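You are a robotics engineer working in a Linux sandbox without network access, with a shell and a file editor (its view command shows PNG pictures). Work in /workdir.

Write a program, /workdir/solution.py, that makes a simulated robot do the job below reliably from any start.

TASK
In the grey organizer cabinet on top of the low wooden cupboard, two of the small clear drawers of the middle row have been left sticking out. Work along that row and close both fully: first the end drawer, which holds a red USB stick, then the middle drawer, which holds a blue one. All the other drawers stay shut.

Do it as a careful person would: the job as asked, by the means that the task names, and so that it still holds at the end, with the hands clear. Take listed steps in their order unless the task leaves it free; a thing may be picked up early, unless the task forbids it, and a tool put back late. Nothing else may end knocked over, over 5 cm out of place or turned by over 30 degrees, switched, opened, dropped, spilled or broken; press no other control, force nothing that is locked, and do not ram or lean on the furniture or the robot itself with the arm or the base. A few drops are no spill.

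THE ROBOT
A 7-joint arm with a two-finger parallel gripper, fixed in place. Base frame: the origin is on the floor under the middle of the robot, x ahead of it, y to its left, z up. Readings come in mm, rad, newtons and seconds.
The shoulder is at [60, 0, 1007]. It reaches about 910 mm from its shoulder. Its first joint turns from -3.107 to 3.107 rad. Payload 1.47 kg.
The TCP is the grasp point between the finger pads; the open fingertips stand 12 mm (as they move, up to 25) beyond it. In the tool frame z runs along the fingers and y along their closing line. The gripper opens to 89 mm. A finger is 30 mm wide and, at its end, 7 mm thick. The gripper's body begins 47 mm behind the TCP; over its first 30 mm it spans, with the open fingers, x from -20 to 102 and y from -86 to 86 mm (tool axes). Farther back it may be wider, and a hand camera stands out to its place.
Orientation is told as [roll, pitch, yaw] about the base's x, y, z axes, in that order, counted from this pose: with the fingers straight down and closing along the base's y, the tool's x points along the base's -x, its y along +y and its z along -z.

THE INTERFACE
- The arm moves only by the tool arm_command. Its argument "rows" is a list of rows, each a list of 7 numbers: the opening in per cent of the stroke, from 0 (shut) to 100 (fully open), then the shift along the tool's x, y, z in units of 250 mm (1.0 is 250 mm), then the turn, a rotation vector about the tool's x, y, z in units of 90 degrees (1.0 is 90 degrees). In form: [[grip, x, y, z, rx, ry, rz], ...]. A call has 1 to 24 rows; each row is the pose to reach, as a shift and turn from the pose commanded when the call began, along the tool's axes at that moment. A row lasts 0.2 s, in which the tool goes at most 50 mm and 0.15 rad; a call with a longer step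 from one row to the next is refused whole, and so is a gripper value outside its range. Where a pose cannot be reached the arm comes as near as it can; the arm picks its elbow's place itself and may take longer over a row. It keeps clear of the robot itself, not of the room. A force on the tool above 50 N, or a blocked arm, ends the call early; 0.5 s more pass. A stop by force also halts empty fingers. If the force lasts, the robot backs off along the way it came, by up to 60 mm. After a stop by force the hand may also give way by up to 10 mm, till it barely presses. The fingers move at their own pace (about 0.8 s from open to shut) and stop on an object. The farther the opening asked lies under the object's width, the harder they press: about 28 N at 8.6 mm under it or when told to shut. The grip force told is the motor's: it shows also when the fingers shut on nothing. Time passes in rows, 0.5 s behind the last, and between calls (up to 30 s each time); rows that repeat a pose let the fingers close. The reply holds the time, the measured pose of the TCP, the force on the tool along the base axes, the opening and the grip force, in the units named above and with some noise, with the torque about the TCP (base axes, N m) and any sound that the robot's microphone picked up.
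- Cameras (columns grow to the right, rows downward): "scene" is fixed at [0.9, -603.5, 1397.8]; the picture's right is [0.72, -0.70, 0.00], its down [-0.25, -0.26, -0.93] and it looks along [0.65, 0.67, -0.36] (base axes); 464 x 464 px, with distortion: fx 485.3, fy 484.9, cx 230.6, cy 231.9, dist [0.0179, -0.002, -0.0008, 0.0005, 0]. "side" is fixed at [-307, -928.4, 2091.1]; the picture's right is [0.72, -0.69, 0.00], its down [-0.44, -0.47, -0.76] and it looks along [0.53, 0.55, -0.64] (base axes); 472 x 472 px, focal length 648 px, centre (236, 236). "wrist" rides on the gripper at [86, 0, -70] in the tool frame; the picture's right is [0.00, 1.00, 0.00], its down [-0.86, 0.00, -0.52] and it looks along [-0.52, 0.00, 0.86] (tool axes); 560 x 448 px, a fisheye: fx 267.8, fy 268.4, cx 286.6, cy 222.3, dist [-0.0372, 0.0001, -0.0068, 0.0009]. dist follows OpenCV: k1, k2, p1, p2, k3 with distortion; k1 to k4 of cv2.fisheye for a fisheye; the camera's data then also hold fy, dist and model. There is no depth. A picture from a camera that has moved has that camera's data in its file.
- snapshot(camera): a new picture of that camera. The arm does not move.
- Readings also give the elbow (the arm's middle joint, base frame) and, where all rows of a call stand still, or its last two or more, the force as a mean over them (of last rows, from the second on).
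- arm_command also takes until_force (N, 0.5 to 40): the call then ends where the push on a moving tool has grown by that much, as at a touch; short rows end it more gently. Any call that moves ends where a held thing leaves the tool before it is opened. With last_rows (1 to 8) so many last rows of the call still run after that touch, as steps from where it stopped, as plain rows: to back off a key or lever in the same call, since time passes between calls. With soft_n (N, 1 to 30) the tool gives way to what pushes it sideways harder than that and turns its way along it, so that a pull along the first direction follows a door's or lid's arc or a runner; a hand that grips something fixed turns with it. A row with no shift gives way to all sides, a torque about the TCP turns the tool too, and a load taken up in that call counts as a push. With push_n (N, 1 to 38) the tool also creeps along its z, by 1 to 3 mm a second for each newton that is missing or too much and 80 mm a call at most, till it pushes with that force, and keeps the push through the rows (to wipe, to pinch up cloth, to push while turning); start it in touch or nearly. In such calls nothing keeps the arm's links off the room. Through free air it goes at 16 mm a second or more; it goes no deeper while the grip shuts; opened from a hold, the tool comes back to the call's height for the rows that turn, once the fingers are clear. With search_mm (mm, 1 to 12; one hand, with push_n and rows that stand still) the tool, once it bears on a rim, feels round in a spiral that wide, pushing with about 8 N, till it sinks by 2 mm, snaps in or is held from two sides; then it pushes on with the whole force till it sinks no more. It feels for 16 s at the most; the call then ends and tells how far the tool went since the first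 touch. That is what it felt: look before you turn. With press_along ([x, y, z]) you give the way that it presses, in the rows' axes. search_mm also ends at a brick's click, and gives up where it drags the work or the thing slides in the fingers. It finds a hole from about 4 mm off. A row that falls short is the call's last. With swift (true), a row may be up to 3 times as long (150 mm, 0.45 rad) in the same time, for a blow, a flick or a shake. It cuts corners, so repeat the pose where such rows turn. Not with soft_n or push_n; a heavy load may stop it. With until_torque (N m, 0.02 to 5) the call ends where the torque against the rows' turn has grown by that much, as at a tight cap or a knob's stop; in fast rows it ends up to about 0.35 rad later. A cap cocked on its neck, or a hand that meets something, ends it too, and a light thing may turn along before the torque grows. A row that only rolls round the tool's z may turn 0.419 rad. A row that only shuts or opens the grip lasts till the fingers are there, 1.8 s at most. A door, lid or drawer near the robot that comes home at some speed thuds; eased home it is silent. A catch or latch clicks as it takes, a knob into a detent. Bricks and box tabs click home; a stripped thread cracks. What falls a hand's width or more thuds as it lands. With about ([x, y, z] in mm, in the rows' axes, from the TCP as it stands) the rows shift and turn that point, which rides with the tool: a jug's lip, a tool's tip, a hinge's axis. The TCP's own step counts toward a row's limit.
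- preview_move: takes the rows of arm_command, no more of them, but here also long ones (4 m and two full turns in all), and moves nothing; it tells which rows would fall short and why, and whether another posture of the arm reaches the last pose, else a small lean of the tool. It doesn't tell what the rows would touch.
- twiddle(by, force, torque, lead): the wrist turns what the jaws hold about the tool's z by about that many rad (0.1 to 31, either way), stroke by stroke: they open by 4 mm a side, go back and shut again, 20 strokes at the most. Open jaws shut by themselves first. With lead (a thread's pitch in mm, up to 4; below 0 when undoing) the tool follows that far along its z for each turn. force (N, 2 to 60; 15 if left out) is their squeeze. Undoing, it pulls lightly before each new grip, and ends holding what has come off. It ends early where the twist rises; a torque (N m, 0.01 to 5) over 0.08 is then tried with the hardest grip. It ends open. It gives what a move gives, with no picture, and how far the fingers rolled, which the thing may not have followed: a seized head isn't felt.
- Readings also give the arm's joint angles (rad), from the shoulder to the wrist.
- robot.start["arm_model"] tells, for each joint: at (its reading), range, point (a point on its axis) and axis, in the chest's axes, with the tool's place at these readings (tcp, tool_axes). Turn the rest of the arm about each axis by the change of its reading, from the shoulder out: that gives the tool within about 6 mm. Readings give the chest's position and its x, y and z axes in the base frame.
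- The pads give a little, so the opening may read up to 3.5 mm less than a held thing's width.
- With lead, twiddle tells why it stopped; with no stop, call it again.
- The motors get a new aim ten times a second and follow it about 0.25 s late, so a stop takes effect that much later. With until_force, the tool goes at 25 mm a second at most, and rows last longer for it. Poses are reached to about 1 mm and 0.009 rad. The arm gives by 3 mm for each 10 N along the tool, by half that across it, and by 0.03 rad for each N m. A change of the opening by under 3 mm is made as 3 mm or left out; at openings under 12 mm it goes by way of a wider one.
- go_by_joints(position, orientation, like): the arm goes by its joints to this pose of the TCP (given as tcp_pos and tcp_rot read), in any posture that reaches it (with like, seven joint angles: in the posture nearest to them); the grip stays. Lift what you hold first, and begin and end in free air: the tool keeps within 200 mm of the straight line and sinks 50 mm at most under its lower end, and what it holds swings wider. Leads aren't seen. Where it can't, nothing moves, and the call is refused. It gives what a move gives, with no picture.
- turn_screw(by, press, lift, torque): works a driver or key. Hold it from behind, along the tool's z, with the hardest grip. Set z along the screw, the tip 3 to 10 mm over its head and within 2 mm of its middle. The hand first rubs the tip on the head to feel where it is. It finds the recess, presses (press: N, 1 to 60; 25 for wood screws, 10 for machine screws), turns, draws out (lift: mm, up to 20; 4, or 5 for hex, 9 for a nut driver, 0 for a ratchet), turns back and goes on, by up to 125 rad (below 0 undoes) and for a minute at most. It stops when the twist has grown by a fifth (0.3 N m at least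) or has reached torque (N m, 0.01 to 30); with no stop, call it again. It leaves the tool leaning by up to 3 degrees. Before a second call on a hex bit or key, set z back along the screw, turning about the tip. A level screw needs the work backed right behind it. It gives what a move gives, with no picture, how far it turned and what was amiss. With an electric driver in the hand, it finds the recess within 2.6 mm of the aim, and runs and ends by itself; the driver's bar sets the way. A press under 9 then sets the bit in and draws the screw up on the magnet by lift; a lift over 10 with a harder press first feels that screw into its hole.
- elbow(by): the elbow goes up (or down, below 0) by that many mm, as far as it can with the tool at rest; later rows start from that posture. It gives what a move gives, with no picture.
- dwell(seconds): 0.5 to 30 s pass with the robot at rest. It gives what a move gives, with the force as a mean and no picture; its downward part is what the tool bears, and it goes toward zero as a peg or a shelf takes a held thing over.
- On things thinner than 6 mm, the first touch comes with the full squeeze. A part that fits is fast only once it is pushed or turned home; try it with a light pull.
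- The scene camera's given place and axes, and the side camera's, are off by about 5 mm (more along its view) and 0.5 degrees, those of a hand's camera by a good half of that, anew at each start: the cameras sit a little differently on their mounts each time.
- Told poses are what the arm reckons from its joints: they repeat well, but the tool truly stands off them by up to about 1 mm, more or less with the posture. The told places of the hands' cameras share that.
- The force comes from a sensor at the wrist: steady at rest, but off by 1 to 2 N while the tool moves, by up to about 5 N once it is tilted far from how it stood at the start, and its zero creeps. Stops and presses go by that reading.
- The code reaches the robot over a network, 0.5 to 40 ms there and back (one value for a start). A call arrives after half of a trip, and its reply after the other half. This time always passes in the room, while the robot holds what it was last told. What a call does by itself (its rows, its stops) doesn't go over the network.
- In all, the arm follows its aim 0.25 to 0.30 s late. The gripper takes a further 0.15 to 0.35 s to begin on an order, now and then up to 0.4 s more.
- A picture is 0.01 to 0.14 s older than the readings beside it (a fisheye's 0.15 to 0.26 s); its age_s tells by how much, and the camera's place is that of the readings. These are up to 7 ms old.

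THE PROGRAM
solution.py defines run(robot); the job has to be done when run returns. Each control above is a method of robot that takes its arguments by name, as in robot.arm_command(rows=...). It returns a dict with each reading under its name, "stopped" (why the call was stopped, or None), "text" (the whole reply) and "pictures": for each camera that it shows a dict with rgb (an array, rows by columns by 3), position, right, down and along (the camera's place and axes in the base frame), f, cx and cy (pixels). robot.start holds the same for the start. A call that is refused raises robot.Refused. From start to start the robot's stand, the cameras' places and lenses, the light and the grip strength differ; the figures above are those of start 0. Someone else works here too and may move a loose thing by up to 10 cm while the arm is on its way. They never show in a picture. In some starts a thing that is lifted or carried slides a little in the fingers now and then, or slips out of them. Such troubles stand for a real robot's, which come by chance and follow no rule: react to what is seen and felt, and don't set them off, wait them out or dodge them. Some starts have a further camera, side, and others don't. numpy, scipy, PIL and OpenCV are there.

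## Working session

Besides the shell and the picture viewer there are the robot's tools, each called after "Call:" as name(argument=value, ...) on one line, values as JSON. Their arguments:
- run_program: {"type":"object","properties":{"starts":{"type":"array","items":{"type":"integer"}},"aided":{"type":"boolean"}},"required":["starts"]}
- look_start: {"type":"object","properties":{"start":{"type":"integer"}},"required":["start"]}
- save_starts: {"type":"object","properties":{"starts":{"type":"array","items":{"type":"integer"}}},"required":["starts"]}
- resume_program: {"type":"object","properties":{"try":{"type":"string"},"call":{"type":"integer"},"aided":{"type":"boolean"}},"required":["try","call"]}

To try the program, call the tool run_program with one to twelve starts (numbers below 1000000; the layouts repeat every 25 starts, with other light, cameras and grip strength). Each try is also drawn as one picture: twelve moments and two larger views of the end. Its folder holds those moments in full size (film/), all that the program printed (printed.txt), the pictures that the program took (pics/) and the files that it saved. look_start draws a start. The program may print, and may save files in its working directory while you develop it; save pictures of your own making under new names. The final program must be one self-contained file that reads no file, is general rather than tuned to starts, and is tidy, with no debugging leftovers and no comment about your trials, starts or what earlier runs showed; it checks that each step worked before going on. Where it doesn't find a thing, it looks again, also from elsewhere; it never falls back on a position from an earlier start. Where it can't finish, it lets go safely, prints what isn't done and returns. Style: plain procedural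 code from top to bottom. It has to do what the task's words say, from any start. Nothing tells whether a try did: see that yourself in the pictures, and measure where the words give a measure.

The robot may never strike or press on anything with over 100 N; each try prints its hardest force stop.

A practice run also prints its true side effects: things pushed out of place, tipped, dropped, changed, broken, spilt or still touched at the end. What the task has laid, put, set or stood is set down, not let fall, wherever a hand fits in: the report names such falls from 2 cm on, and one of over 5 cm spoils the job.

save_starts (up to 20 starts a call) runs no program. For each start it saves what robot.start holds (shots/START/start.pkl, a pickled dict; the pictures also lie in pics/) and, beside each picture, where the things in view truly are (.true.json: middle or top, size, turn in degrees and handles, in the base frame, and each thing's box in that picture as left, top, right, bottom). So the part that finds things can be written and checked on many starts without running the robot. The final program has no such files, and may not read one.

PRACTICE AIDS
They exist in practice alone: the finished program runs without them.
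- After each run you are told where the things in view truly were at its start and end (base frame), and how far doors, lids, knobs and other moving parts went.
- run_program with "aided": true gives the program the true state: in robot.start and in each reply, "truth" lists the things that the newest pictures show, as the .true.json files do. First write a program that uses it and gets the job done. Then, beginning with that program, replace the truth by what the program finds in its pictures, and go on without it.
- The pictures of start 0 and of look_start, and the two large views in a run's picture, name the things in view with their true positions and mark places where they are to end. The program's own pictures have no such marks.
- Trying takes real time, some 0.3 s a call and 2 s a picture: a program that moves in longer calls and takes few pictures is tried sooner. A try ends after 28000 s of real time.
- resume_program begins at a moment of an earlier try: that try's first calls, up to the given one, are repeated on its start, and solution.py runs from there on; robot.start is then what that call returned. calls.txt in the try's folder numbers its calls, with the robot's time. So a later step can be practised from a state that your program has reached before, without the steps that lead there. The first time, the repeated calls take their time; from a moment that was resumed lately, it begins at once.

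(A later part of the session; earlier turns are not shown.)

Call:
run_program(starts=[0], aided=true)

```text
start 0: the program ran to its end; ended at 63 s after 65 calls; force stops 0; side effects: none; picture: runs/003_start0/film.png
truly, at the start (base frame, mm): third right parts cabinet drawer middle [680.0, -300.0, 973.0], slid to 50.0 (shut 0.0, open 133.0); third middle parts cabinet drawer middle [680.0, -190.0, 973.0], slid to 50.0 (shut 0.0, open 133.0)
truly, at the end (base frame, mm): third right parts cabinet drawer middle [730.0, -300.0, 973.0], slid to 0.0 (shut 0.0, open 133.0); third middle parts cabinet drawer middle [730.0, -190.0, 973.0], slid to 0.0 (shut 0.0, open 133.0); top middle parts cabinet drawer middle [730.0, -190.0, 1102.0], slid to 0.0 (shut 0.0, open 133.0); 1 GB memory module middle [721.0, -190.0, 1026.0], turned -179.0 degrees; second middle parts cabinet drawer middle [730.0, -190.0, 1038.0], slid to 0.0 (shut 0.0, open 133.0); top left parts cabinet drawer middle [730.0, -81.0, 1102.0], slid to 0.0 (shut 0.0, open 133.0); top right parts cabinet drawer middle [730.0, -300.0, 1102.0], slid to 0.0 (shut 0.0, open 133.0); 2 GB memory module middle [721.0, -81.0, 1026.0], turned 177.0 degrees; 16 GB memory module middle [721.0, -300.0, 1026.0], turned -175.0 degrees; second left parts cabinet drawer middle [730.0, -81.0, 1038.0], slid to 0.0 (shut 0.0, open 133.0); second right parts cabinet drawer middle [730.0, -300.0, 1038.0], slid to 0.0 (shut 0.0, open 133.0); usb stick middle [720.0, -190.0, 965.0], turned -175.0 degrees; usb stick middle [711.0, -81.0, 965.0], turned 170.0 degrees; usb stick middle [715.0, -300.0, 965.0], turned -160.0 degrees; third left parts cabinet drawer middle [730.0, -81.0, 973.0], slid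 to 0.0 (shut 0.0, open 133.0); fourth middle parts cabinet drawer middle [730.0, -190.0, 909.0], slid to 0.0 (shut 0.0, open 133.0)
truly, parts that move: third right parts cabinet drawer slides from 0 (shut) to 133 (open) mm: 50 at the start, 0 to 50 on the way, 0 at the end; third middle parts cabinet drawer slides from 0 (shut) to 133 (open) mm: 50 at the start, 0 to 50 on the way, 0 at the end; top middle parts cabinet drawer slides from 0 (shut) to 133 (open) mm: 0 at the start, 0 to 0 on the way, 0 at the end; second middle parts cabinet drawer slides from 0 (shut) to 133 (open) mm: 0 at the start, 0 to 0 on the way, 0 at the end; top left parts cabinet drawer slides from 0 (shut) to 133 (open) mm: 0 at the start, 0 to 0 on the way, 0 at the end; top right parts cabinet drawer slides from 0 (shut) to 133 (open) mm: 0 at the start, 0 to 0 on the way, 0 at the end; second left parts cabinet drawer slides from 0 (shut) to 133 (open) mm: 0 at the start, 0 to 0 on the way, 0 at the end; second right parts cabinet drawer slides from 0 (shut) to 133 (open) mm: 0 at the start, 0 to 0 on the way, 0 at the end
t_force: [-1.1, 2.3, -0.7]
mean force: [-1.25, 2.28, -0.78]
torque: [-0.01, -0.12, -0.33]
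grip_width: 0.0
grasp_force: 22.3
joint angles: [1.279, -1.035, -1.934, 2.684, -0.637, -0.935, -0.744]
elbow: [31.9, -265.0, 1140.2]
joints allow a turn about the tool's z of: [5.236, -2.967]
chest position: [-0.0, -0.1, 1007.1]
chest axes: [[1.0, 0.0, 0.0], [0.0, 1.0, 0.0], [0.0, 0.0, 1.0]]
0 d -39.1 f 1.7 [-1.7, 2.7, -0.8] [-0.01, -0.13, -0.39] None []
1 d -35.7 f 1.1 [-1.1, 2.5, -0.5] [-0.01, -0.09, -0.36] None []
2 d -31.7 f 1.5 [-1.5, 2.5, -0.8] [0.0, -0.13, -0.36] None []
3 d -27.7 f 1.6 [-1.6, 2.7, -1.2] [0.0, -0.18, -0.38] None []
4 d -23.5 f 1.5 [-1.5, 2.6, -0.6] [0.0, -0.1, -0.37] None []
5 d -19.9 f 1.5 [-1.5, 2.7, -0.6] [0.0, -0.1, -0.37] None []
6 d -15.4 f 1.2 [-1.2, 2.4, -0.9] [-0.01, -0.15, -0.35] None []
7 d -11.3 f 1.8 [-1.8, 2.6, -0.7] [-0.01, -0.11, -0.38] None []
8 d -8.4 f 2.0 [-2.0, 3.0, -0.1] [-0.01, -0.04, -0.43] None []
9 d -3.0 f 1.5 [-1.5, 2.5, -0.6] [-0.01, -0.09, -0.36] None []
10 d 0.2 f 1.8 [-1.8, 2.3, -0.5] [-0.01, -0.09, -0.31] None []
11 d 4.3 f 1.7 [-1.7, 2.2, -1.1] [0.0, -0.16, -0.32] None []
12 d 8.8 f 1.4 [-1.4, 2.3, -0.6] [0.0, -0.11, -0.34] None ['heard: click']
13 d 12.1 f 1.2 [-1.2, 2.8, -0.9] [-0.01, -0.14, -0.4] None []
14 d 16.2 f 1.3 [-1.3, 2.5, -0.7] [-0.01, -0.12, -0.36] None []
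15 d 18.6 f 7.6 [-7.6, 3.2, -0.1] [-0.01, -0.17, -0.35] None []
16 d 18.7 f 18.6 [-18.6, 3.6, 0.5] [-0.02, -0.19, -0.32] None []
17 d 18.8 f 26.1 [-26.1, 3.7, 1.3] [-0.03, -0.19, -0.29] None []
time_s: 59.0
tcp_pos: [610.8, -188.1, 989.8]
tcp_rot: [2.629, 1.569, -0.513]
ft_force: [-26.1, 3.7, 1.3]
mean force: [-26.23, 3.97, 1.22]
torque: [-0.03, -0.19, -0.29]
grip_width: 0.0
grasp_force: 22.8
joint angles: [1.545, -1.098, -1.948, 2.447, -0.501, -0.915, -0.785]
elbow: [101.9, -271.0, 1123.0]
joints allow a turn about the tool's z of: [5.236, -3.142]
chest position: [-0.7, 0.2, 1007.0]
chest axes: [[1.0, 0.0, 0.0008], [0.0, 1.0, -0.0001], [-0.0008, 0.0001, 1.0]]
back 60.4 [541.2, -190.5, 989.0] [0.335, 1.571, -2.81] F [-1.2, 2.0, -0.6] q [1.304, -1.052, -1.929, 2.658, -0.611, -0.927, -0.761] el [38.0, -267.0, 1136.3] None
view 61.5 [492.5, -189.2, 1048.9] [-0.182, 1.567, 2.96] F [-1.5, 2.3, -0.8] q [0.939, -0.902, -1.667, 2.806, -0.654, -0.805, -0.569] el [-35.9, -219.1, 1184.1] None
view 62.7 [451.6, -190.0, 1119.0] [-0.054, 1.567, 3.089] F [-1.3, 2.8, -0.8] q [0.51, -0.977, -1.293, 2.861, -0.724, -0.525, -0.358] el [-120.1, -159.0, 1182.8] None
```

```bash
cd /workdir; ls runs/003_start0 runs/003_start0/pics; grep -v '^\(time_s\|tcp_\|ft_force\|mean\|torque\|grip\|grasp\|joint\|elbow\|chest\)' runs/003_start0/printed.txt | cut -c1-230 | head -50
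```

```text
runs/003_start0:
calls.txt
film
film.png
pics
printed.txt
solution.py
views.pkl

runs/003_start0/pics:
000_scene.json
000_scene.png
000_side.json
000_side.png
000_wrist.json
000_wrist.png
004_wrist.json
004_wrist.png
006_wrist.json
006_wrist.png
008_wrist.json
008_wrist.png
010_wrist.json
010_wrist.png
014_wrist.json
014_wrist.png
015_scene.json
015_scene.png
037_scene.json
037_scene.png
038_side.json
038_side.png
039_wrist.json
039_wrist.png
044_wrist.json
044_wrist.png
045_scene.json
045_scene.png
067_scene.json
067_scene.png
068_side.json
068_side.png
069_wrist.json
069_wrist.png
072_wrist.json
072_wrist.png
074_wrist.json
074_wrist.png
roll 3.1405926535897932
rolled 3.0 [304.8, 99.8, 1241.1] [0.0, -0.003, 3.14] F [-0.3, -0.3, 0.2] q [0.335, -0.518, 0.028, 1.703, 0.016, 1.958, 0.368] el [-34.0, -31.1, 1288.2] None
dict_keys([])
view 6.1 [452.1, -190.4, 1119.2] [2.854, 1.571, -0.286] F [-1.3, 2.2, -0.7] q [0.518, -0.97, -1.306, 2.857, -0.737, -0.543, -0.351] el [-118.1, -160.0, 1184.0] None
view 7.4 [492.7, -189.8, 1048.5] [2.69, 1.571, -0.452] F [-1.4, 2.4, -0.5] q [0.953, -0.888, -1.686, 2.8, -0.675, -0.822, -0.552] el [-32.0, -218.9, 1187.2] None
view 8.8 [491.4, -299.8, 1049.8] [2.007, 1.571, -1.133] F [-1.4, 2.2, -0.7] q [0.843, -1.258, -1.724, 2.498, -1.042, -0.375, -0.429] el [-88.1, -245.0, 1089.0] None
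view 9.9 [522.8, -299.8, 989.3] [2.59, 1.571, -0.55] F [-1.2, 2.3, -0.5] q [1.042, -1.285, -1.913, 2.414, -1.042, -0.517, -0.527] el [-40.9, -272.1, 1072.9] None
dict_keys(['stopped', 'text', 'taken', 'truth', 'pictures']) taken
pre 11.3 [531.5, -300.3, 989.1] [2.547, 1.57, -0.599] F [-0.9, 2.5, -0.5] q [1.082, -1.272, -1.918, 2.398, -1.004, -0.539, -0.545] el [-31.1, -275.0, 1076.0] None
shut 12.6 [531.5, -300.3, 989.1] [2.494, 1.569, -0.651] F [-1.0, 2.5, -0.6] q [1.082, -1.272, -1.918, 2.398, -1.004, -0.539, -0.545] el [-31.1, -275.0, 1076.0] None
0 d -40.6 f 1.5 [-1.5, 2.8, -0.5] [0.0, -0.08, -0.4] None []
1 d -36.3 f 0.8 [-0.8, 2.5, -0.6] [0.0, -0.1, -0.36] None []
2 d -32.1 f 1.1 [-1.1, 2.1, -0.3] [-0.01, -0.05, -0.3] None []
3 d -28.7 f 1.1 [-1.1, 2.4, -0.6] [0.0, -0.1, -0.34] None []
4 d -23.8 f 1.3 [-1.3, 2.3, -0.4] [0.0, -0.07, -0.34] None []
5 d -20.6 f 1.3 [-1.3, 2.6, -0.5] [-0.01, -0.09, -0.37] None []
6 d -16.5 f 1.3 [-1.3, 2.6, -0.6] [-0.01, -0.11, -0.37] None []
7 d -12.6 f 1.4 [-1.4, 2.5, -0.5] [0.0, -0.07, -0.35] None []
8 d -9.0 f 1.9 [-1.9, 2.5, -0.7] [-0.01, -0.12, -0.34] None []
9 d -4.6 f 1.5 [-1.5, 2.5, -0.7] [-0.01, -0.13, -0.38] None []
10 d -0.4 f 1.5 [-1.5, 2.4, -0.7] [0.0, -0.12, -0.35] None []
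11 d 2.7 f 1.6 [-1.6, 2.1, -0.9] [-0.01, -0.15, -0.32] None []
12 d 7.7 f 1.3 [-1.3, 2.0, -0.2] [0.0, -0.04, -0.29] None ['heard: click']
13 d 11.4 f 1.6 [-1.6, 2.2, -0.6] [0.0, -0.11, -0.32] None []
14 d 15.9 f 0.9 [-0.9, 2.2, -1.0] [-0.01, -0.15, -0.31] None []
15 d 18.4 f 4.6 [-4.6, 3.3, -0.5] [0.0, -0.11, -0.35] None []
16 d 18.5 f 14.7 [-14.7, 5.4, 0.1] [0.0, -0.09, -0.31] None []
17 d 18.5 f 25.9 [-25.9, 7.1, 0.6] [-0.01, -0.11, -0.26] None []
back 35.0 [541.1, -301.4, 988.5] [2.269, 1.571, -0.871] F [-0.9, 2.5, -0.4] q [1.107, -1.29, -1.909, 2.374, -0.981, -0.524, -0.567] el [-23.8, -277.9, 1071.1] None
pre 36.5 [532.5, -189.8, 988.8] [2.03, 1.571, -1.11] F [-1.2, 2.3, -0.8] q [1.279, -1.038, -1.937, 2.681, -0.641, -0.934, -0.744] el [31.8, -265.0, 1138.9] None
shut 38.6 [532.5, -188.2, 990.1] [2.372, 1.571, -0.768] F [-1.1, 2.3, -0.7] q [1.279, -1.035, -1.934, 2.684, -0.637, -0.935, -0.744] el [31.9, -265.0, 1140.2] None
0 d -39.1 f 1.7 [-1.7, 2.7, -0.8] [-0.01, -0.13, -0.39] None []
1 d -35.7 f 1.1 [-1.1, 2.5, -0.5] [-0.01, -0.09, -0.36] None []
2 d -31.7 f 1.5 [-1.5, 2.5, -0.8] [0.0, -0.13, -0.36] None []
3 d -27.7 f 1.6 [-1.6, 2.7, -1.2] [0.0, -0.18, -0.38] None []
4 d -23.5 f 1.5 [-1.5, 2.6, -0.6] [0.0, -0.1, -0.37] None []
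5 d -19.9 f 1.5 [-1.5, 2.7, -0.6] [0.0, -0.1, -0.37] None []
6 d -15.4 f 1.2 [-1.2, 2.4, -0.9] [-0.01, -0.15, -0.35] None []
7 d -11.3 f 1.8 [-1.8, 2.6, -0.7] [-0.01, -0.11, -0.38] None []
8 d -8.4 f 2.0 [-2.0, 3.0, -0.1] [-0.01, -0.04, -0.43] None []
9 d -3.0 f 1.5 [-1.5, 2.5, -0.6] [-0.01, -0.09, -0.36] None []
10 d 0.2 f 1.8 [-1.8, 2.3, -0.5] [-0.01, -0.09, -0.31] None []
11 d 4.3 f 1.7 [-1.7, 2.2, -1.1] [0.0, -0.16, -0.32] None []
12 d 8.8 f 1.4 [-1.4, 2.3, -0.6] [0.0, -0.11, -0.34] None ['heard: click']
13 d 12.1 f 1.2 [-1.2, 2.8, -0.9] [-0.01, -0.14, -0.4] None []
14 d 16.2 f 1.3 [-1.3, 2.5, -0.7] [-0.01, -0.12, -0.36] None []
15 d 18.6 f 7.6 [-7.6, 3.2, -0.1] [-0.01, -0.17, -0.35] None []
16 d 18.7 f 18.6 [-18.6, 3.6, 0.5] [-0.02, -0.19, -0.32] None []
17 d 18.8 f 26.1 [-26.1, 3.7, 1.3] [-0.03, -0.19, -0.29] None []
back 60.4 [541.2, -190.5, 989.0] [0.335, 1.571, -2.81] F [-1.2, 2.0, -0.6] q [1.304, -1.052, -1.929, 2.658, -0.611, -0.927, -0.761] el [38.0, -267.0, 1136.3] None
```

View /workdir/runs/003_start0/film.png

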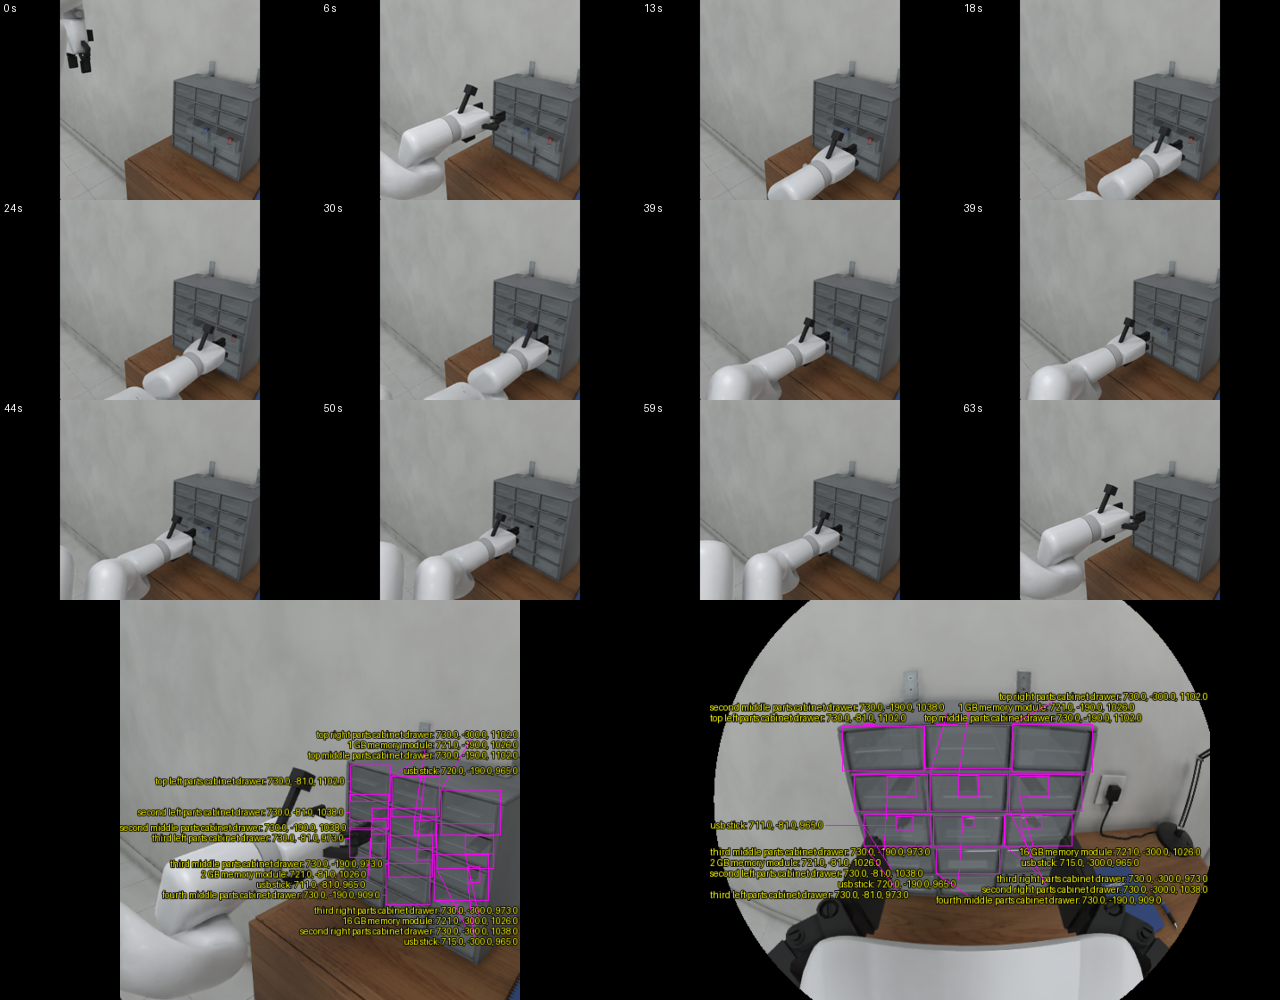

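```bash
cd /workdir; python3 -c "
import cv2,numpy as np
P='runs/003_start0/pics/'
ims=[cv2.resize(cv2.imread(P+n+'_wrist.png'),None,fx=1.15,fy=1.15,interpolation=cv2.INTER_CUBIC) for n in ['004','006','010','014','039','072']]
cv2.imwrite('pics/w1.png',np.vstack([np.hstack(ims[:3]),np.hstack(ims[3:])]))
"
```

```text
(no output)
```

View /workdir/pics/w1.png

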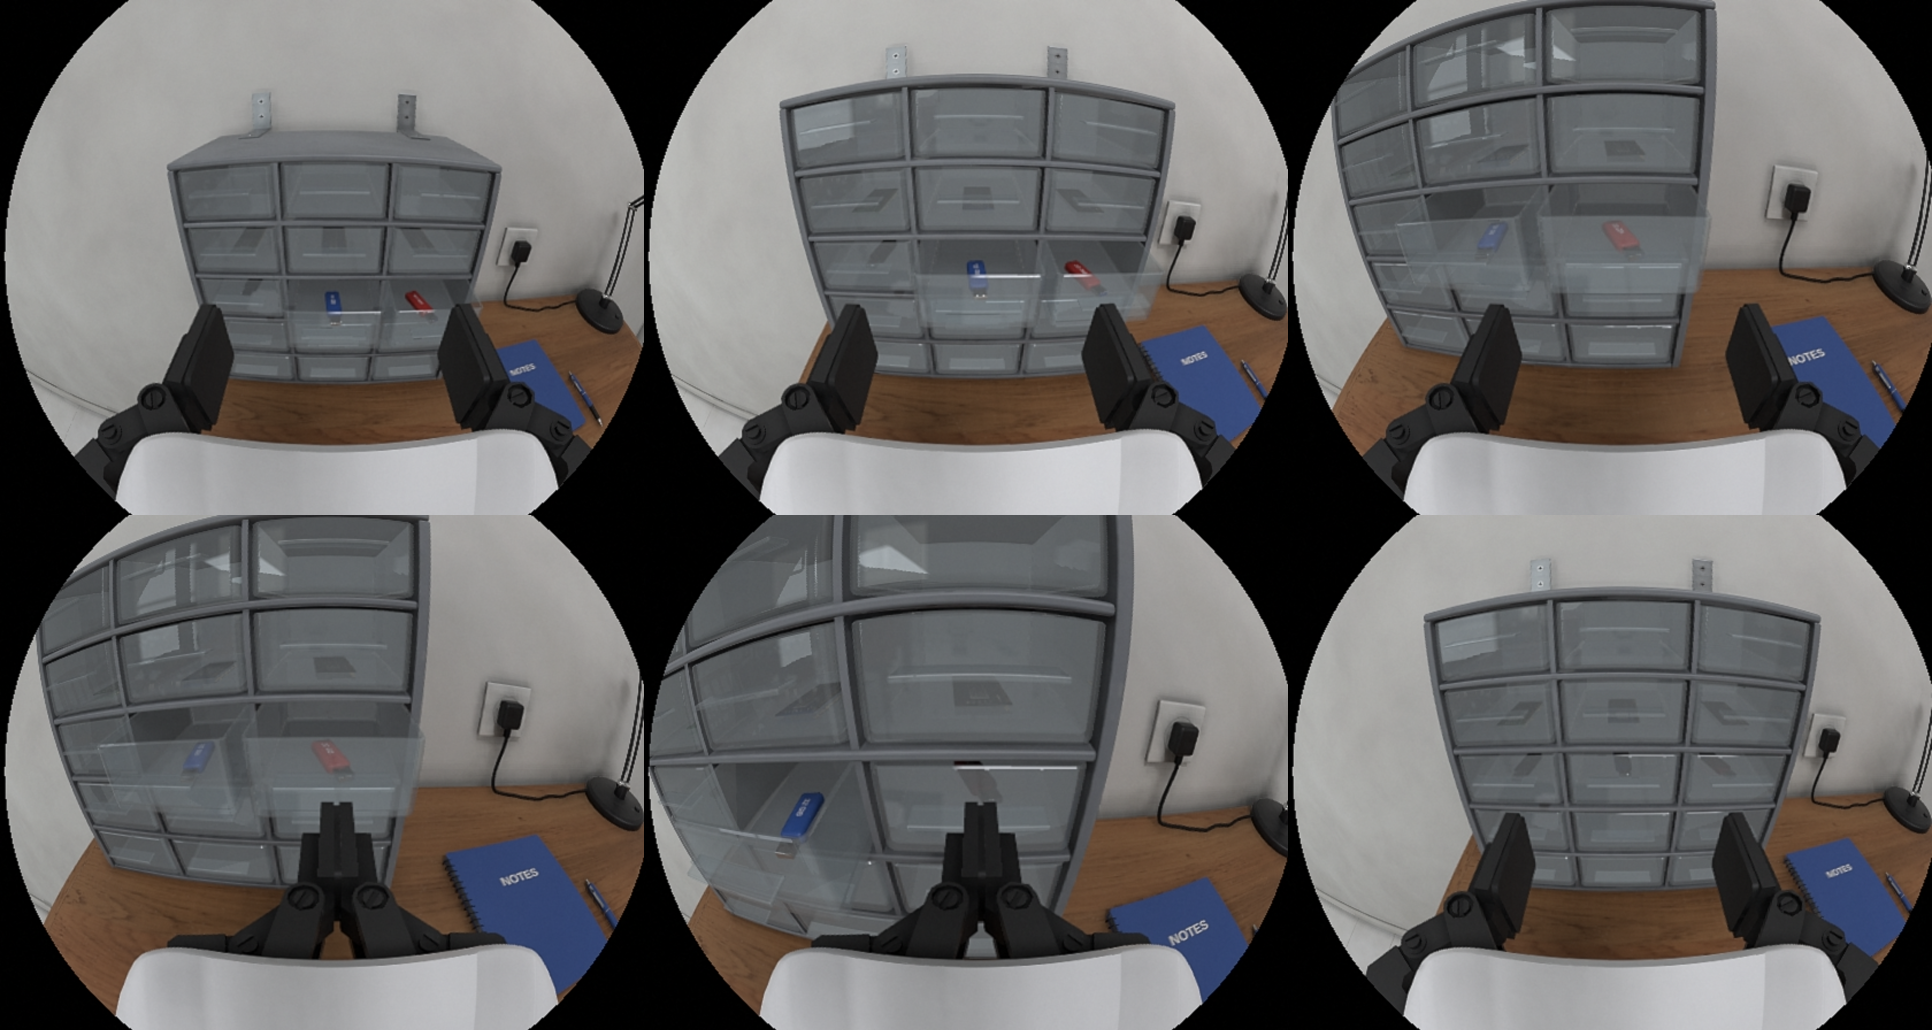

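```bash
cd /workdir; cat > dev_lib.py <<'E'
import pickle,json,numpy as np,cv2
UP=np.array([0,0,1.])
def project(cam,P):
    d=np.asarray(P,float)-cam['position']
    x,y,z=d@np.asarray(cam['right']),d@np.asarray(cam['down']),d@np.asarray(cam['along'])
    k=cam.get('dist')
    if cam.get('model')=='fisheye':
        r=np.hypot(x,y)+1e-9; t=np.arctan2(r,z); t2=t*t
        s=t*(1+t2*(k[0]+t2*(k[1]+t2*(k[2]+t2*k[3]))))/r
        a,b=x*s,y*s
    else:
        a,b=x/z,y/z
        if k is not None:
            r2=a*a+b*b; g=1+r2*(k[0]+r2*(k[1]+r2*k[4]))
            a,b=a*g+2*k[2]*a*b+k[3]*(r2+2*a*a), b*g+k[2]*(r2+2*b*b)+2*k[3]*a*b
    return cam['f']*a+cam['cx'],cam.get('fy',cam['f'])*b+cam['cy']
def rect(cam,O,n,hw=200,hh=200,res=0.5):
    right=np.cross(n,UP)
    u=np.arange(-hw,hw+res/2,res); v=np.arange(hh,-hh-res/2,-res)
    P=O+u[None,:,None]*right+v[:,None,None]*UP
    a,b=project(cam,P)
    return cv2.remap(cam['rgb'],a.astype(np.float32),b.astype(np.float32),cv2.INTER_CUBIC),u,v
def truth(s):
    for c in ['scene','wrist','side']:
        try: th=json.load(open(f'shots/{s}/pics/000_{c}.true.json'))['things']
        except FileNotFoundError: continue
        for t in th:
            if t['name']=='third middle parts cabinet drawer':
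                n=-np.array(t['axis']); n/=np.linalg.norm(n)
                return np.array(t['handles'][0])+t['now']*n,n
def start(s): return pickle.load(open(f'shots/{s}/start.pkl','rb'))
E
cat > dev_geo.py <<'E'
from dev_lib import *
d=pickle.load(open('runs/003_start0/views.pkl','rb')); O,n=d['O'],d['n']; S=d['shots']
print(O,len(S))
def g(im): return cv2.cvtColor(im,cv2.COLOR_RGB2GRAY).astype(np.float32)
for dd in range(-10,12,2):
    R=[g(rect(S[i],O+dd*n,n,160,160,1)[0]) for i in (0,1,2,4)]
    R=[r-cv2.GaussianBlur(r,(0,0),4) for r in R]
    R=[r[0:125,110:] for r in R]
    print(dd,[round(np.corrcoef(R[a].ravel(),R[b].ravel())[0,1],3) for a,b in [(0,1),(1,2),(0,3),(1,3)]])
ims=[rect(S[i],O,n,190,190,0.4)[0] for i in (1,8)]
cv2.imwrite('pics/r1.png',np.clip(np.hstack(ims)[:,:,::-1]*1.5,0,255).astype(np.uint8))
E
python3 dev_geo.py
```

```text
[ 652. -190.  989.] 10
-10 [np.float64(0.113), np.float64(0.511), np.float64(-0.052), np.float64(-0.142)]
-8 [np.float64(0.213), np.float64(0.512), np.float64(-0.11), np.float64(-0.106)]
-6 [np.float64(0.349), np.float64(0.527), np.float64(-0.162), np.float64(-0.05)]
-4 [np.float64(0.445), np.float64(0.534), np.float64(-0.16), np.float64(-0.001)]
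-2 [np.float64(0.514), np.float64(0.576), np.float64(-0.036), np.float64(0.069)]
0 [np.float64(0.564), np.float64(0.652), np.float64(0.218), np.float64(0.192)]
2 [np.float64(0.598), np.float64(0.737), np.float64(0.454), np.float64(0.37)]
4 [np.float64(0.597), np.float64(0.789), np.float64(0.471), np.float64(0.501)]
6 [np.float64(0.56), np.float64(0.767), np.float64(0.256), np.float64(0.491)]
8 [np.float64(0.487), np.float64(0.696), np.float64(-0.045), np.float64(0.362)]
10 [np.float64(0.395), np.float64(0.629), np.float64(-0.274), np.float64(0.198)]
```

View /workdir/pics/r1.png

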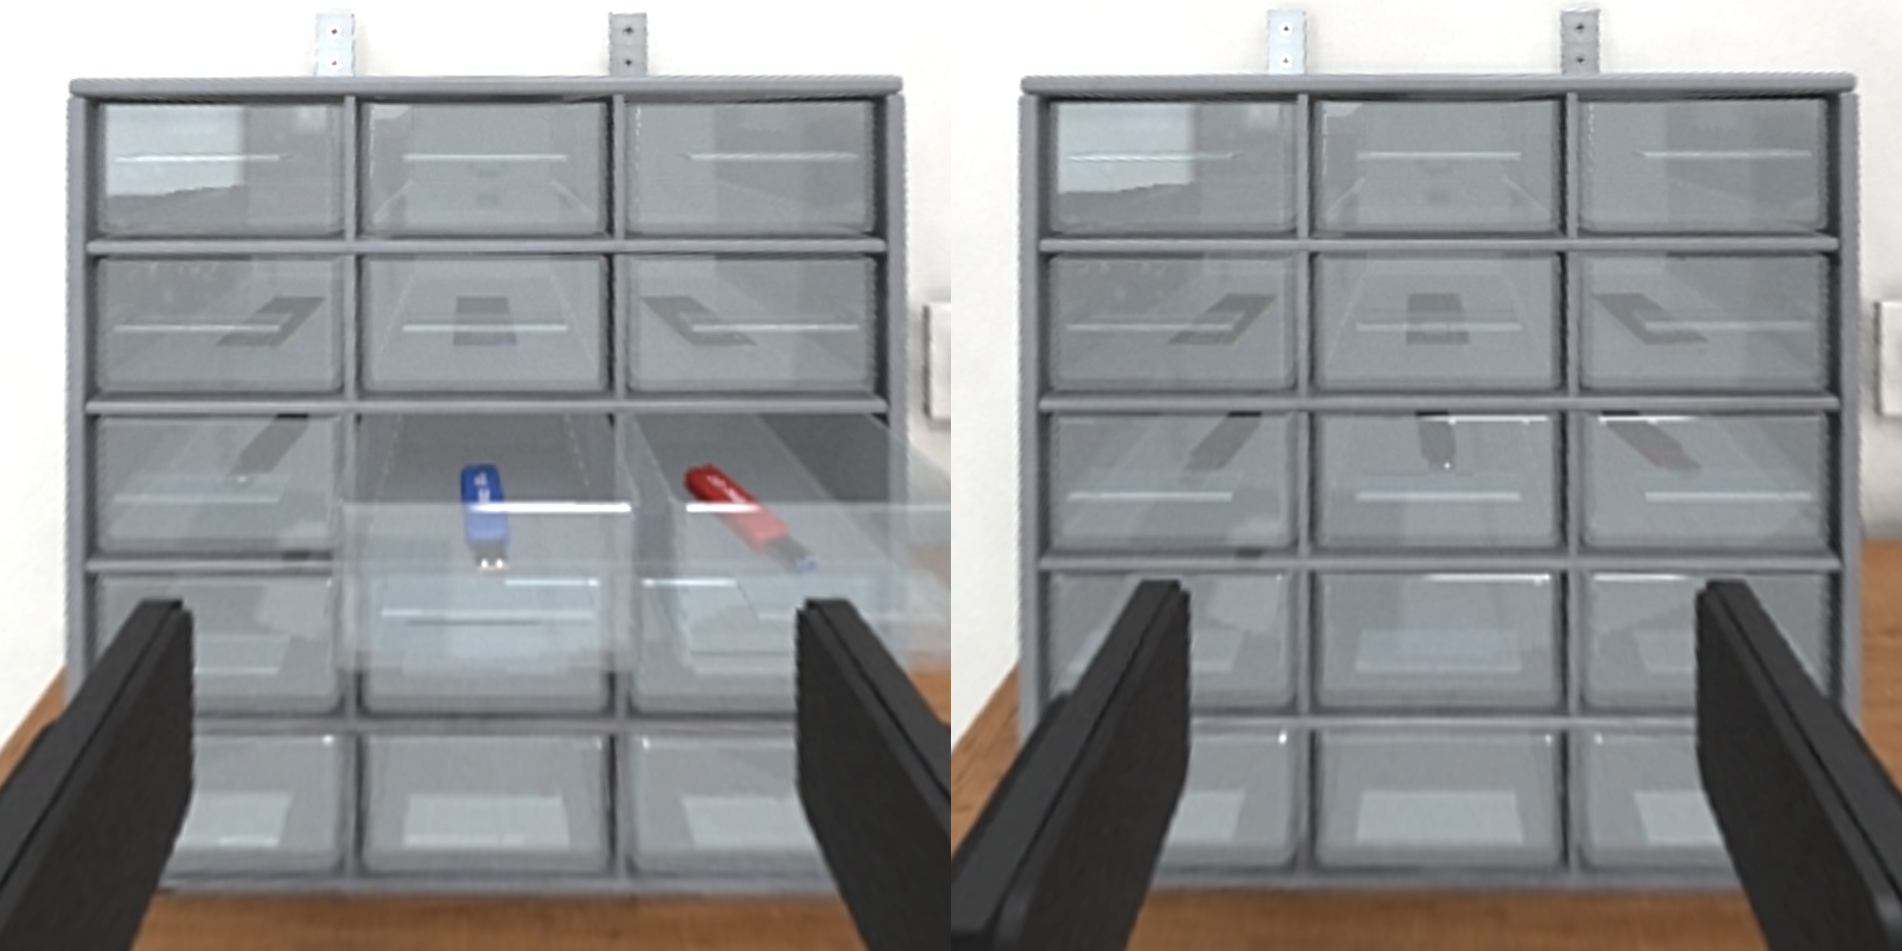

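```bash
cd /workdir; cat > dev_geo2.py <<'E'
from dev_lib import *
import matplotlib; matplotlib.use('Agg'); import matplotlib.pyplot as plt
d=pickle.load(open('runs/003_start0/views.pkl','rb')); O,n=d['O'],d['n']; S=d['shots']
def g(im): return cv2.cvtColor(im,cv2.COLOR_RGB2GRAY).astype(np.float32)
fig,ax=plt.subplots(2,1,figsize=(18,9))
O=np.array([655.5,-190,984.])
for i in (8,9):
    im,u,v=rect(S[i],O,n,190,190,0.25); G=g(im)
    ax[0].plot(u,G[(v>45)&(v<90)].mean(0)); ax[1].plot(v,G[:,(abs(u)>35)&(abs(u)<45)].mean(1))
for a in ax: a.set_xticks(np.arange(-190,191,10)); a.grid()
plt.tight_layout(); plt.savefig('pics/prof.png',dpi=100)
acc={}
for s in range(25):
    H,n=truth(s); O=H+13.5*n; O[2]=984
    for c,cam in start(s)['pictures'].items():
        im,u,v=rect(cam,O,n,220,220,0.7)
        k=c if c=='wrist' else ('R' if (cam['position']-O)@np.cross(n,UP)>0 else 'L')
        acc.setdefault(k,[]).append(im.astype(float))
cv2.imwrite('pics/avg.png',np.clip(np.hstack([np.mean(v,0) for v in acc.values()])[:,:,::-1]*1.5,0,255).astype(np.uint8))
E
python3 dev_geo2.py
```

```text
Traceback (most recent call last):
  File "/workdir/dev_geo2.py", line 2, in <module>
    import matplotlib; matplotlib.use('Agg'); import matplotlib.pyplot as plt
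    ^^^^^^^^^^^^^^^^^
ModuleNotFoundError: No module named 'matplotlib'
```

View /workdir/pics/prof.png

```text
The path /workdir/pics/prof.png does not exist. Please provide a valid path.
```

View /workdir/pics/avg.png

```text
The path /workdir/pics/avg.png does not exist. Please provide a valid path.
```

```bash
cd /workdir; cat > dev_geo2.py <<'E'
from dev_lib import *
from scipy.signal import find_peaks
d=pickle.load(open('runs/003_start0/views.pkl','rb')); O,n=d['O'],d['n']; S=d['shots']
def g(im): return cv2.cvtColor(im,cv2.COLOR_RGB2GRAY).astype(np.float32)
O=np.array([655.5,-190,984.])
for i in (8,9):
    im,u,v=rect(S[i],O,n,190,190,0.25); G=g(im)
    for nm,x,p in (('u',u,G[(v>45)&(v<90)].mean(0)),('v',v,G[:,(abs(u)>35)&(abs(u)<45)].mean(1))):
        print(i,nm,'bright',x[find_peaks(p,prominence=6)[0]],'dark',x[find_peaks(-p,prominence=6)[0]])
        dp=np.abs(np.gradient(p)); print('   edges',x[find_peaks(dp,height=3)[0]])
acc={}
for s in range(25):
    H,n=truth(s); O=H+13.5*n; O[2]=984
    for c,cam in start(s)['pictures'].items():
        im,u,v=rect(cam,O,n,220,220,0.7)
        k=c if c=='wrist' else ('R' if (cam['position']-O)@np.cross(n,UP)>0 else 'L')
        acc.setdefault(k,[]).append(im.astype(float))
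cv2.imwrite('pics/avg.png',np.clip(np.hstack([np.mean(v,0) for v in acc.values()])[:,:,::-1]*1.5,0,255).astype(np.uint8))
E
python3 dev_geo2.py
```

```text
8 u bright [-59.   -49.75  -9.    25.25  58.5   69.25 178.  ] dark [-155.25  -53.75  -46.5    -5.75   55.75   62.5   165.    182.75]
   edges [-165.5  -158.   -152.75  -47.75  -45.5    50.5    54.25   57.25  163.
  168.25  175.75  184.5 ]
8 v bright [ 153.     97.5    63.25   33.     25.5   -32.75  -38.5   -97.5  -104.25
 -144.75 -162.25] dark [ 155.75  101.     92.75   36.25   28.5   -27.75  -36.25  -93.   -101.
 -108.   -158.   -168.25]
   edges [165.75 163.5  159.25 156.75 154.75 102.25  98.25  97.    94.75  94.
  91.    90.25  37.75  34.5   30.    27.    24.75 -31.25 -37.5  -39.25
 -95.5 ]
9 u bright [-109.25  -61.    -52.25  -41.25   47.     57.25   67.75  116.25  176.  ] dark [-157.75  -85.    -55.75  -48.5    -7.75   53.75   61.     89.75  163.5 ]
   edges [-168.25 -160.75  -50.    -47.     49.5    52.5    55.25  161.5   166.25
  173.5 ]
9 v bright [ 107.25   96.25   87.5    30.75   24.    -34.5   -41.    -79.25 -107.
 -166.  ] dark [ 157.     99.75   91.25   34.75   27.25  -30.    -37.5   -44.75  -96.
 -162.   -173.5 ]
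   edges [161.75 158.   153.75 101.25  97.75  92.75  89.25  36.75  32.25  29.75
  25.75 -39.   -43.  ]
```

View /workdir/pics/avg.png

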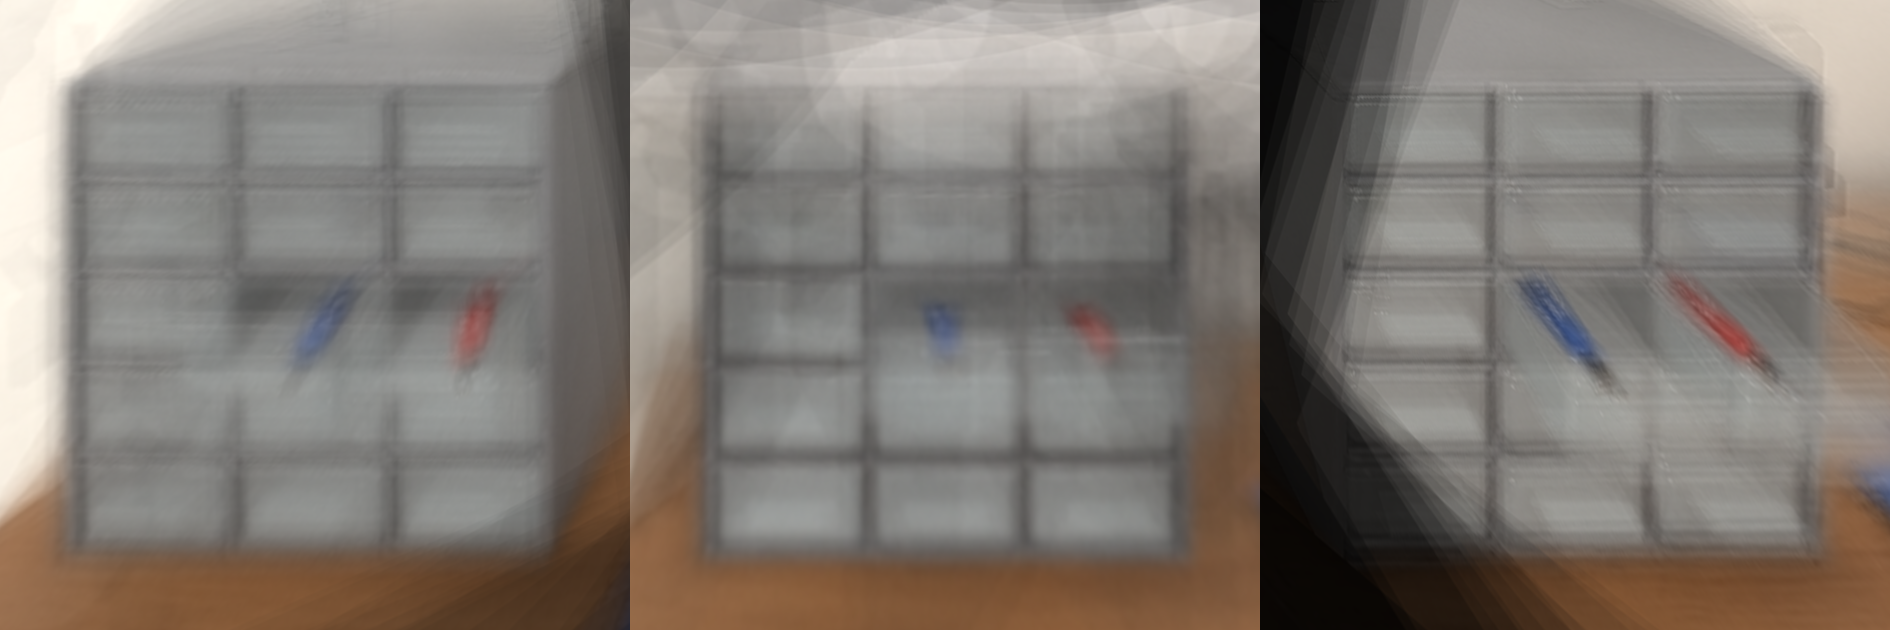

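Call:
save_starts(starts=[1001,1002,1003,1004,1005,1006,1007,1008,1009,1010,1011,1012,1013,1014,1015,1016,1017,1018,1019,1023])

```text
shots/1001: start.pkl, pics/000_scene.true.json, pics/000_wrist.true.json, pics/000_side.true.json
shots/1002: start.pkl, pics/000_scene.true.json, pics/000_wrist.true.json, pics/000_side.true.json
shots/1003: start.pkl, pics/000_scene.true.json, pics/000_wrist.true.json, pics/000_side.true.json
shots/1004: start.pkl, pics/000_scene.true.json, pics/000_wrist.true.json, pics/000_side.true.json
shots/1005: start.pkl, pics/000_scene.true.json, pics/000_wrist.true.json, pics/000_side.true.json
shots/1006: start.pkl, pics/000_scene.true.json, pics/000_wrist.true.json, pics/000_side.true.json
shots/1007: start.pkl, pics/000_scene.true.json, pics/000_wrist.true.json, pics/000_side.true.json
shots/1008: start.pkl, pics/000_scene.true.json, pics/000_wrist.true.json, pics/000_side.true.json
shots/1009: start.pkl, pics/000_scene.true.json, pics/000_wrist.true.json, pics/000_side.true.json
shots/1010: start.pkl, pics/000_scene.true.json, pics/000_wrist.true.json, pics/000_side.true.json
shots/1011: start.pkl, pics/000_scene.true.json, pics/000_wrist.true.json, pics/000_side.true.json
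shots/1012: start.pkl, pics/000_scene.true.json, pics/000_wrist.true.json, pics/000_side.true.json
shots/1013: start.pkl, pics/000_scene.true.json, pics/000_wrist.true.json, pics/000_side.true.json
shots/1014: start.pkl, pics/000_scene.true.json, pics/000_wrist.true.json, pics/000_side.true.json
shots/1015: start.pkl, pics/000_scene.true.json, pics/000_wrist.true.json, pics/000_side.true.json
shots/1016: start.pkl, pics/000_scene.true.json, pics/000_wrist.true.json, pics/000_side.true.json
shots/1017: start.pkl, pics/000_scene.true.json, pics/000_wrist.true.json, pics/000_side.true.json
shots/1018: start.pkl, pics/000_scene.true.json, pics/000_wrist.true.json
shots/1019: start.pkl, pics/000_scene.true.json, pics/000_wrist.true.json, pics/000_side.true.json
shots/1023: start.pkl, pics/000_scene.true.json, pics/000_wrist.true.json, pics/000_side.true.json
```

Call:
save_starts(starts=[50000,123457,234568,345679,456790,567891,678902,789013,890124,901235,77777,88883,99996,31,48,58,63,66,72,97])

```text
shots/50000: start.pkl, pics/000_scene.true.json, pics/000_wrist.true.json, pics/000_side.true.json
shots/123457: start.pkl, pics/000_scene.true.json, pics/000_wrist.true.json, pics/000_side.true.json
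shots/234568: start.pkl, pics/000_scene.true.json, pics/000_wrist.true.json, pics/000_side.true.json
shots/345679: start.pkl, pics/000_scene.true.json, pics/000_wrist.true.json, pics/000_side.true.json
shots/456790: start.pkl, pics/000_scene.true.json, pics/000_wrist.true.json, pics/000_side.true.json
shots/567891: start.pkl, pics/000_scene.true.json, pics/000_wrist.true.json, pics/000_side.true.json
shots/678902: start.pkl, pics/000_scene.true.json, pics/000_wrist.true.json, pics/000_side.true.json
shots/789013: start.pkl, pics/000_scene.true.json, pics/000_wrist.true.json, pics/000_side.true.json
shots/890124: start.pkl, pics/000_scene.true.json, pics/000_wrist.true.json, pics/000_side.true.json
shots/901235: start.pkl, pics/000_scene.true.json, pics/000_wrist.true.json, pics/000_side.true.json
shots/77777: start.pkl, pics/000_scene.true.json, pics/000_wrist.true.json, pics/000_side.true.json
shots/88883: start.pkl, pics/000_scene.true.json, pics/000_wrist.true.json, pics/000_side.true.json
shots/99996: start.pkl, pics/000_scene.true.json, pics/000_wrist.true.json, pics/000_side.true.json
shots/31: start.pkl, pics/000_scene.true.json, pics/000_wrist.true.json, pics/000_side.true.json
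shots/48: start.pkl, pics/000_scene.true.json, pics/000_wrist.true.json, pics/000_side.true.json
shots/58: start.pkl, pics/000_scene.true.json, pics/000_wrist.true.json, pics/000_side.true.json
shots/63: start.pkl, pics/000_scene.true.json, pics/000_wrist.true.json, pics/000_side.true.json
shots/66: start.pkl, pics/000_scene.true.json, pics/000_wrist.true.json, pics/000_side.true.json
shots/72: start.pkl, pics/000_scene.true.json, pics/000_wrist.true.json, pics/000_side.true.json
shots/97: start.pkl, pics/000_scene.true.json, pics/000_wrist.true.json, pics/000_side.true.json
```

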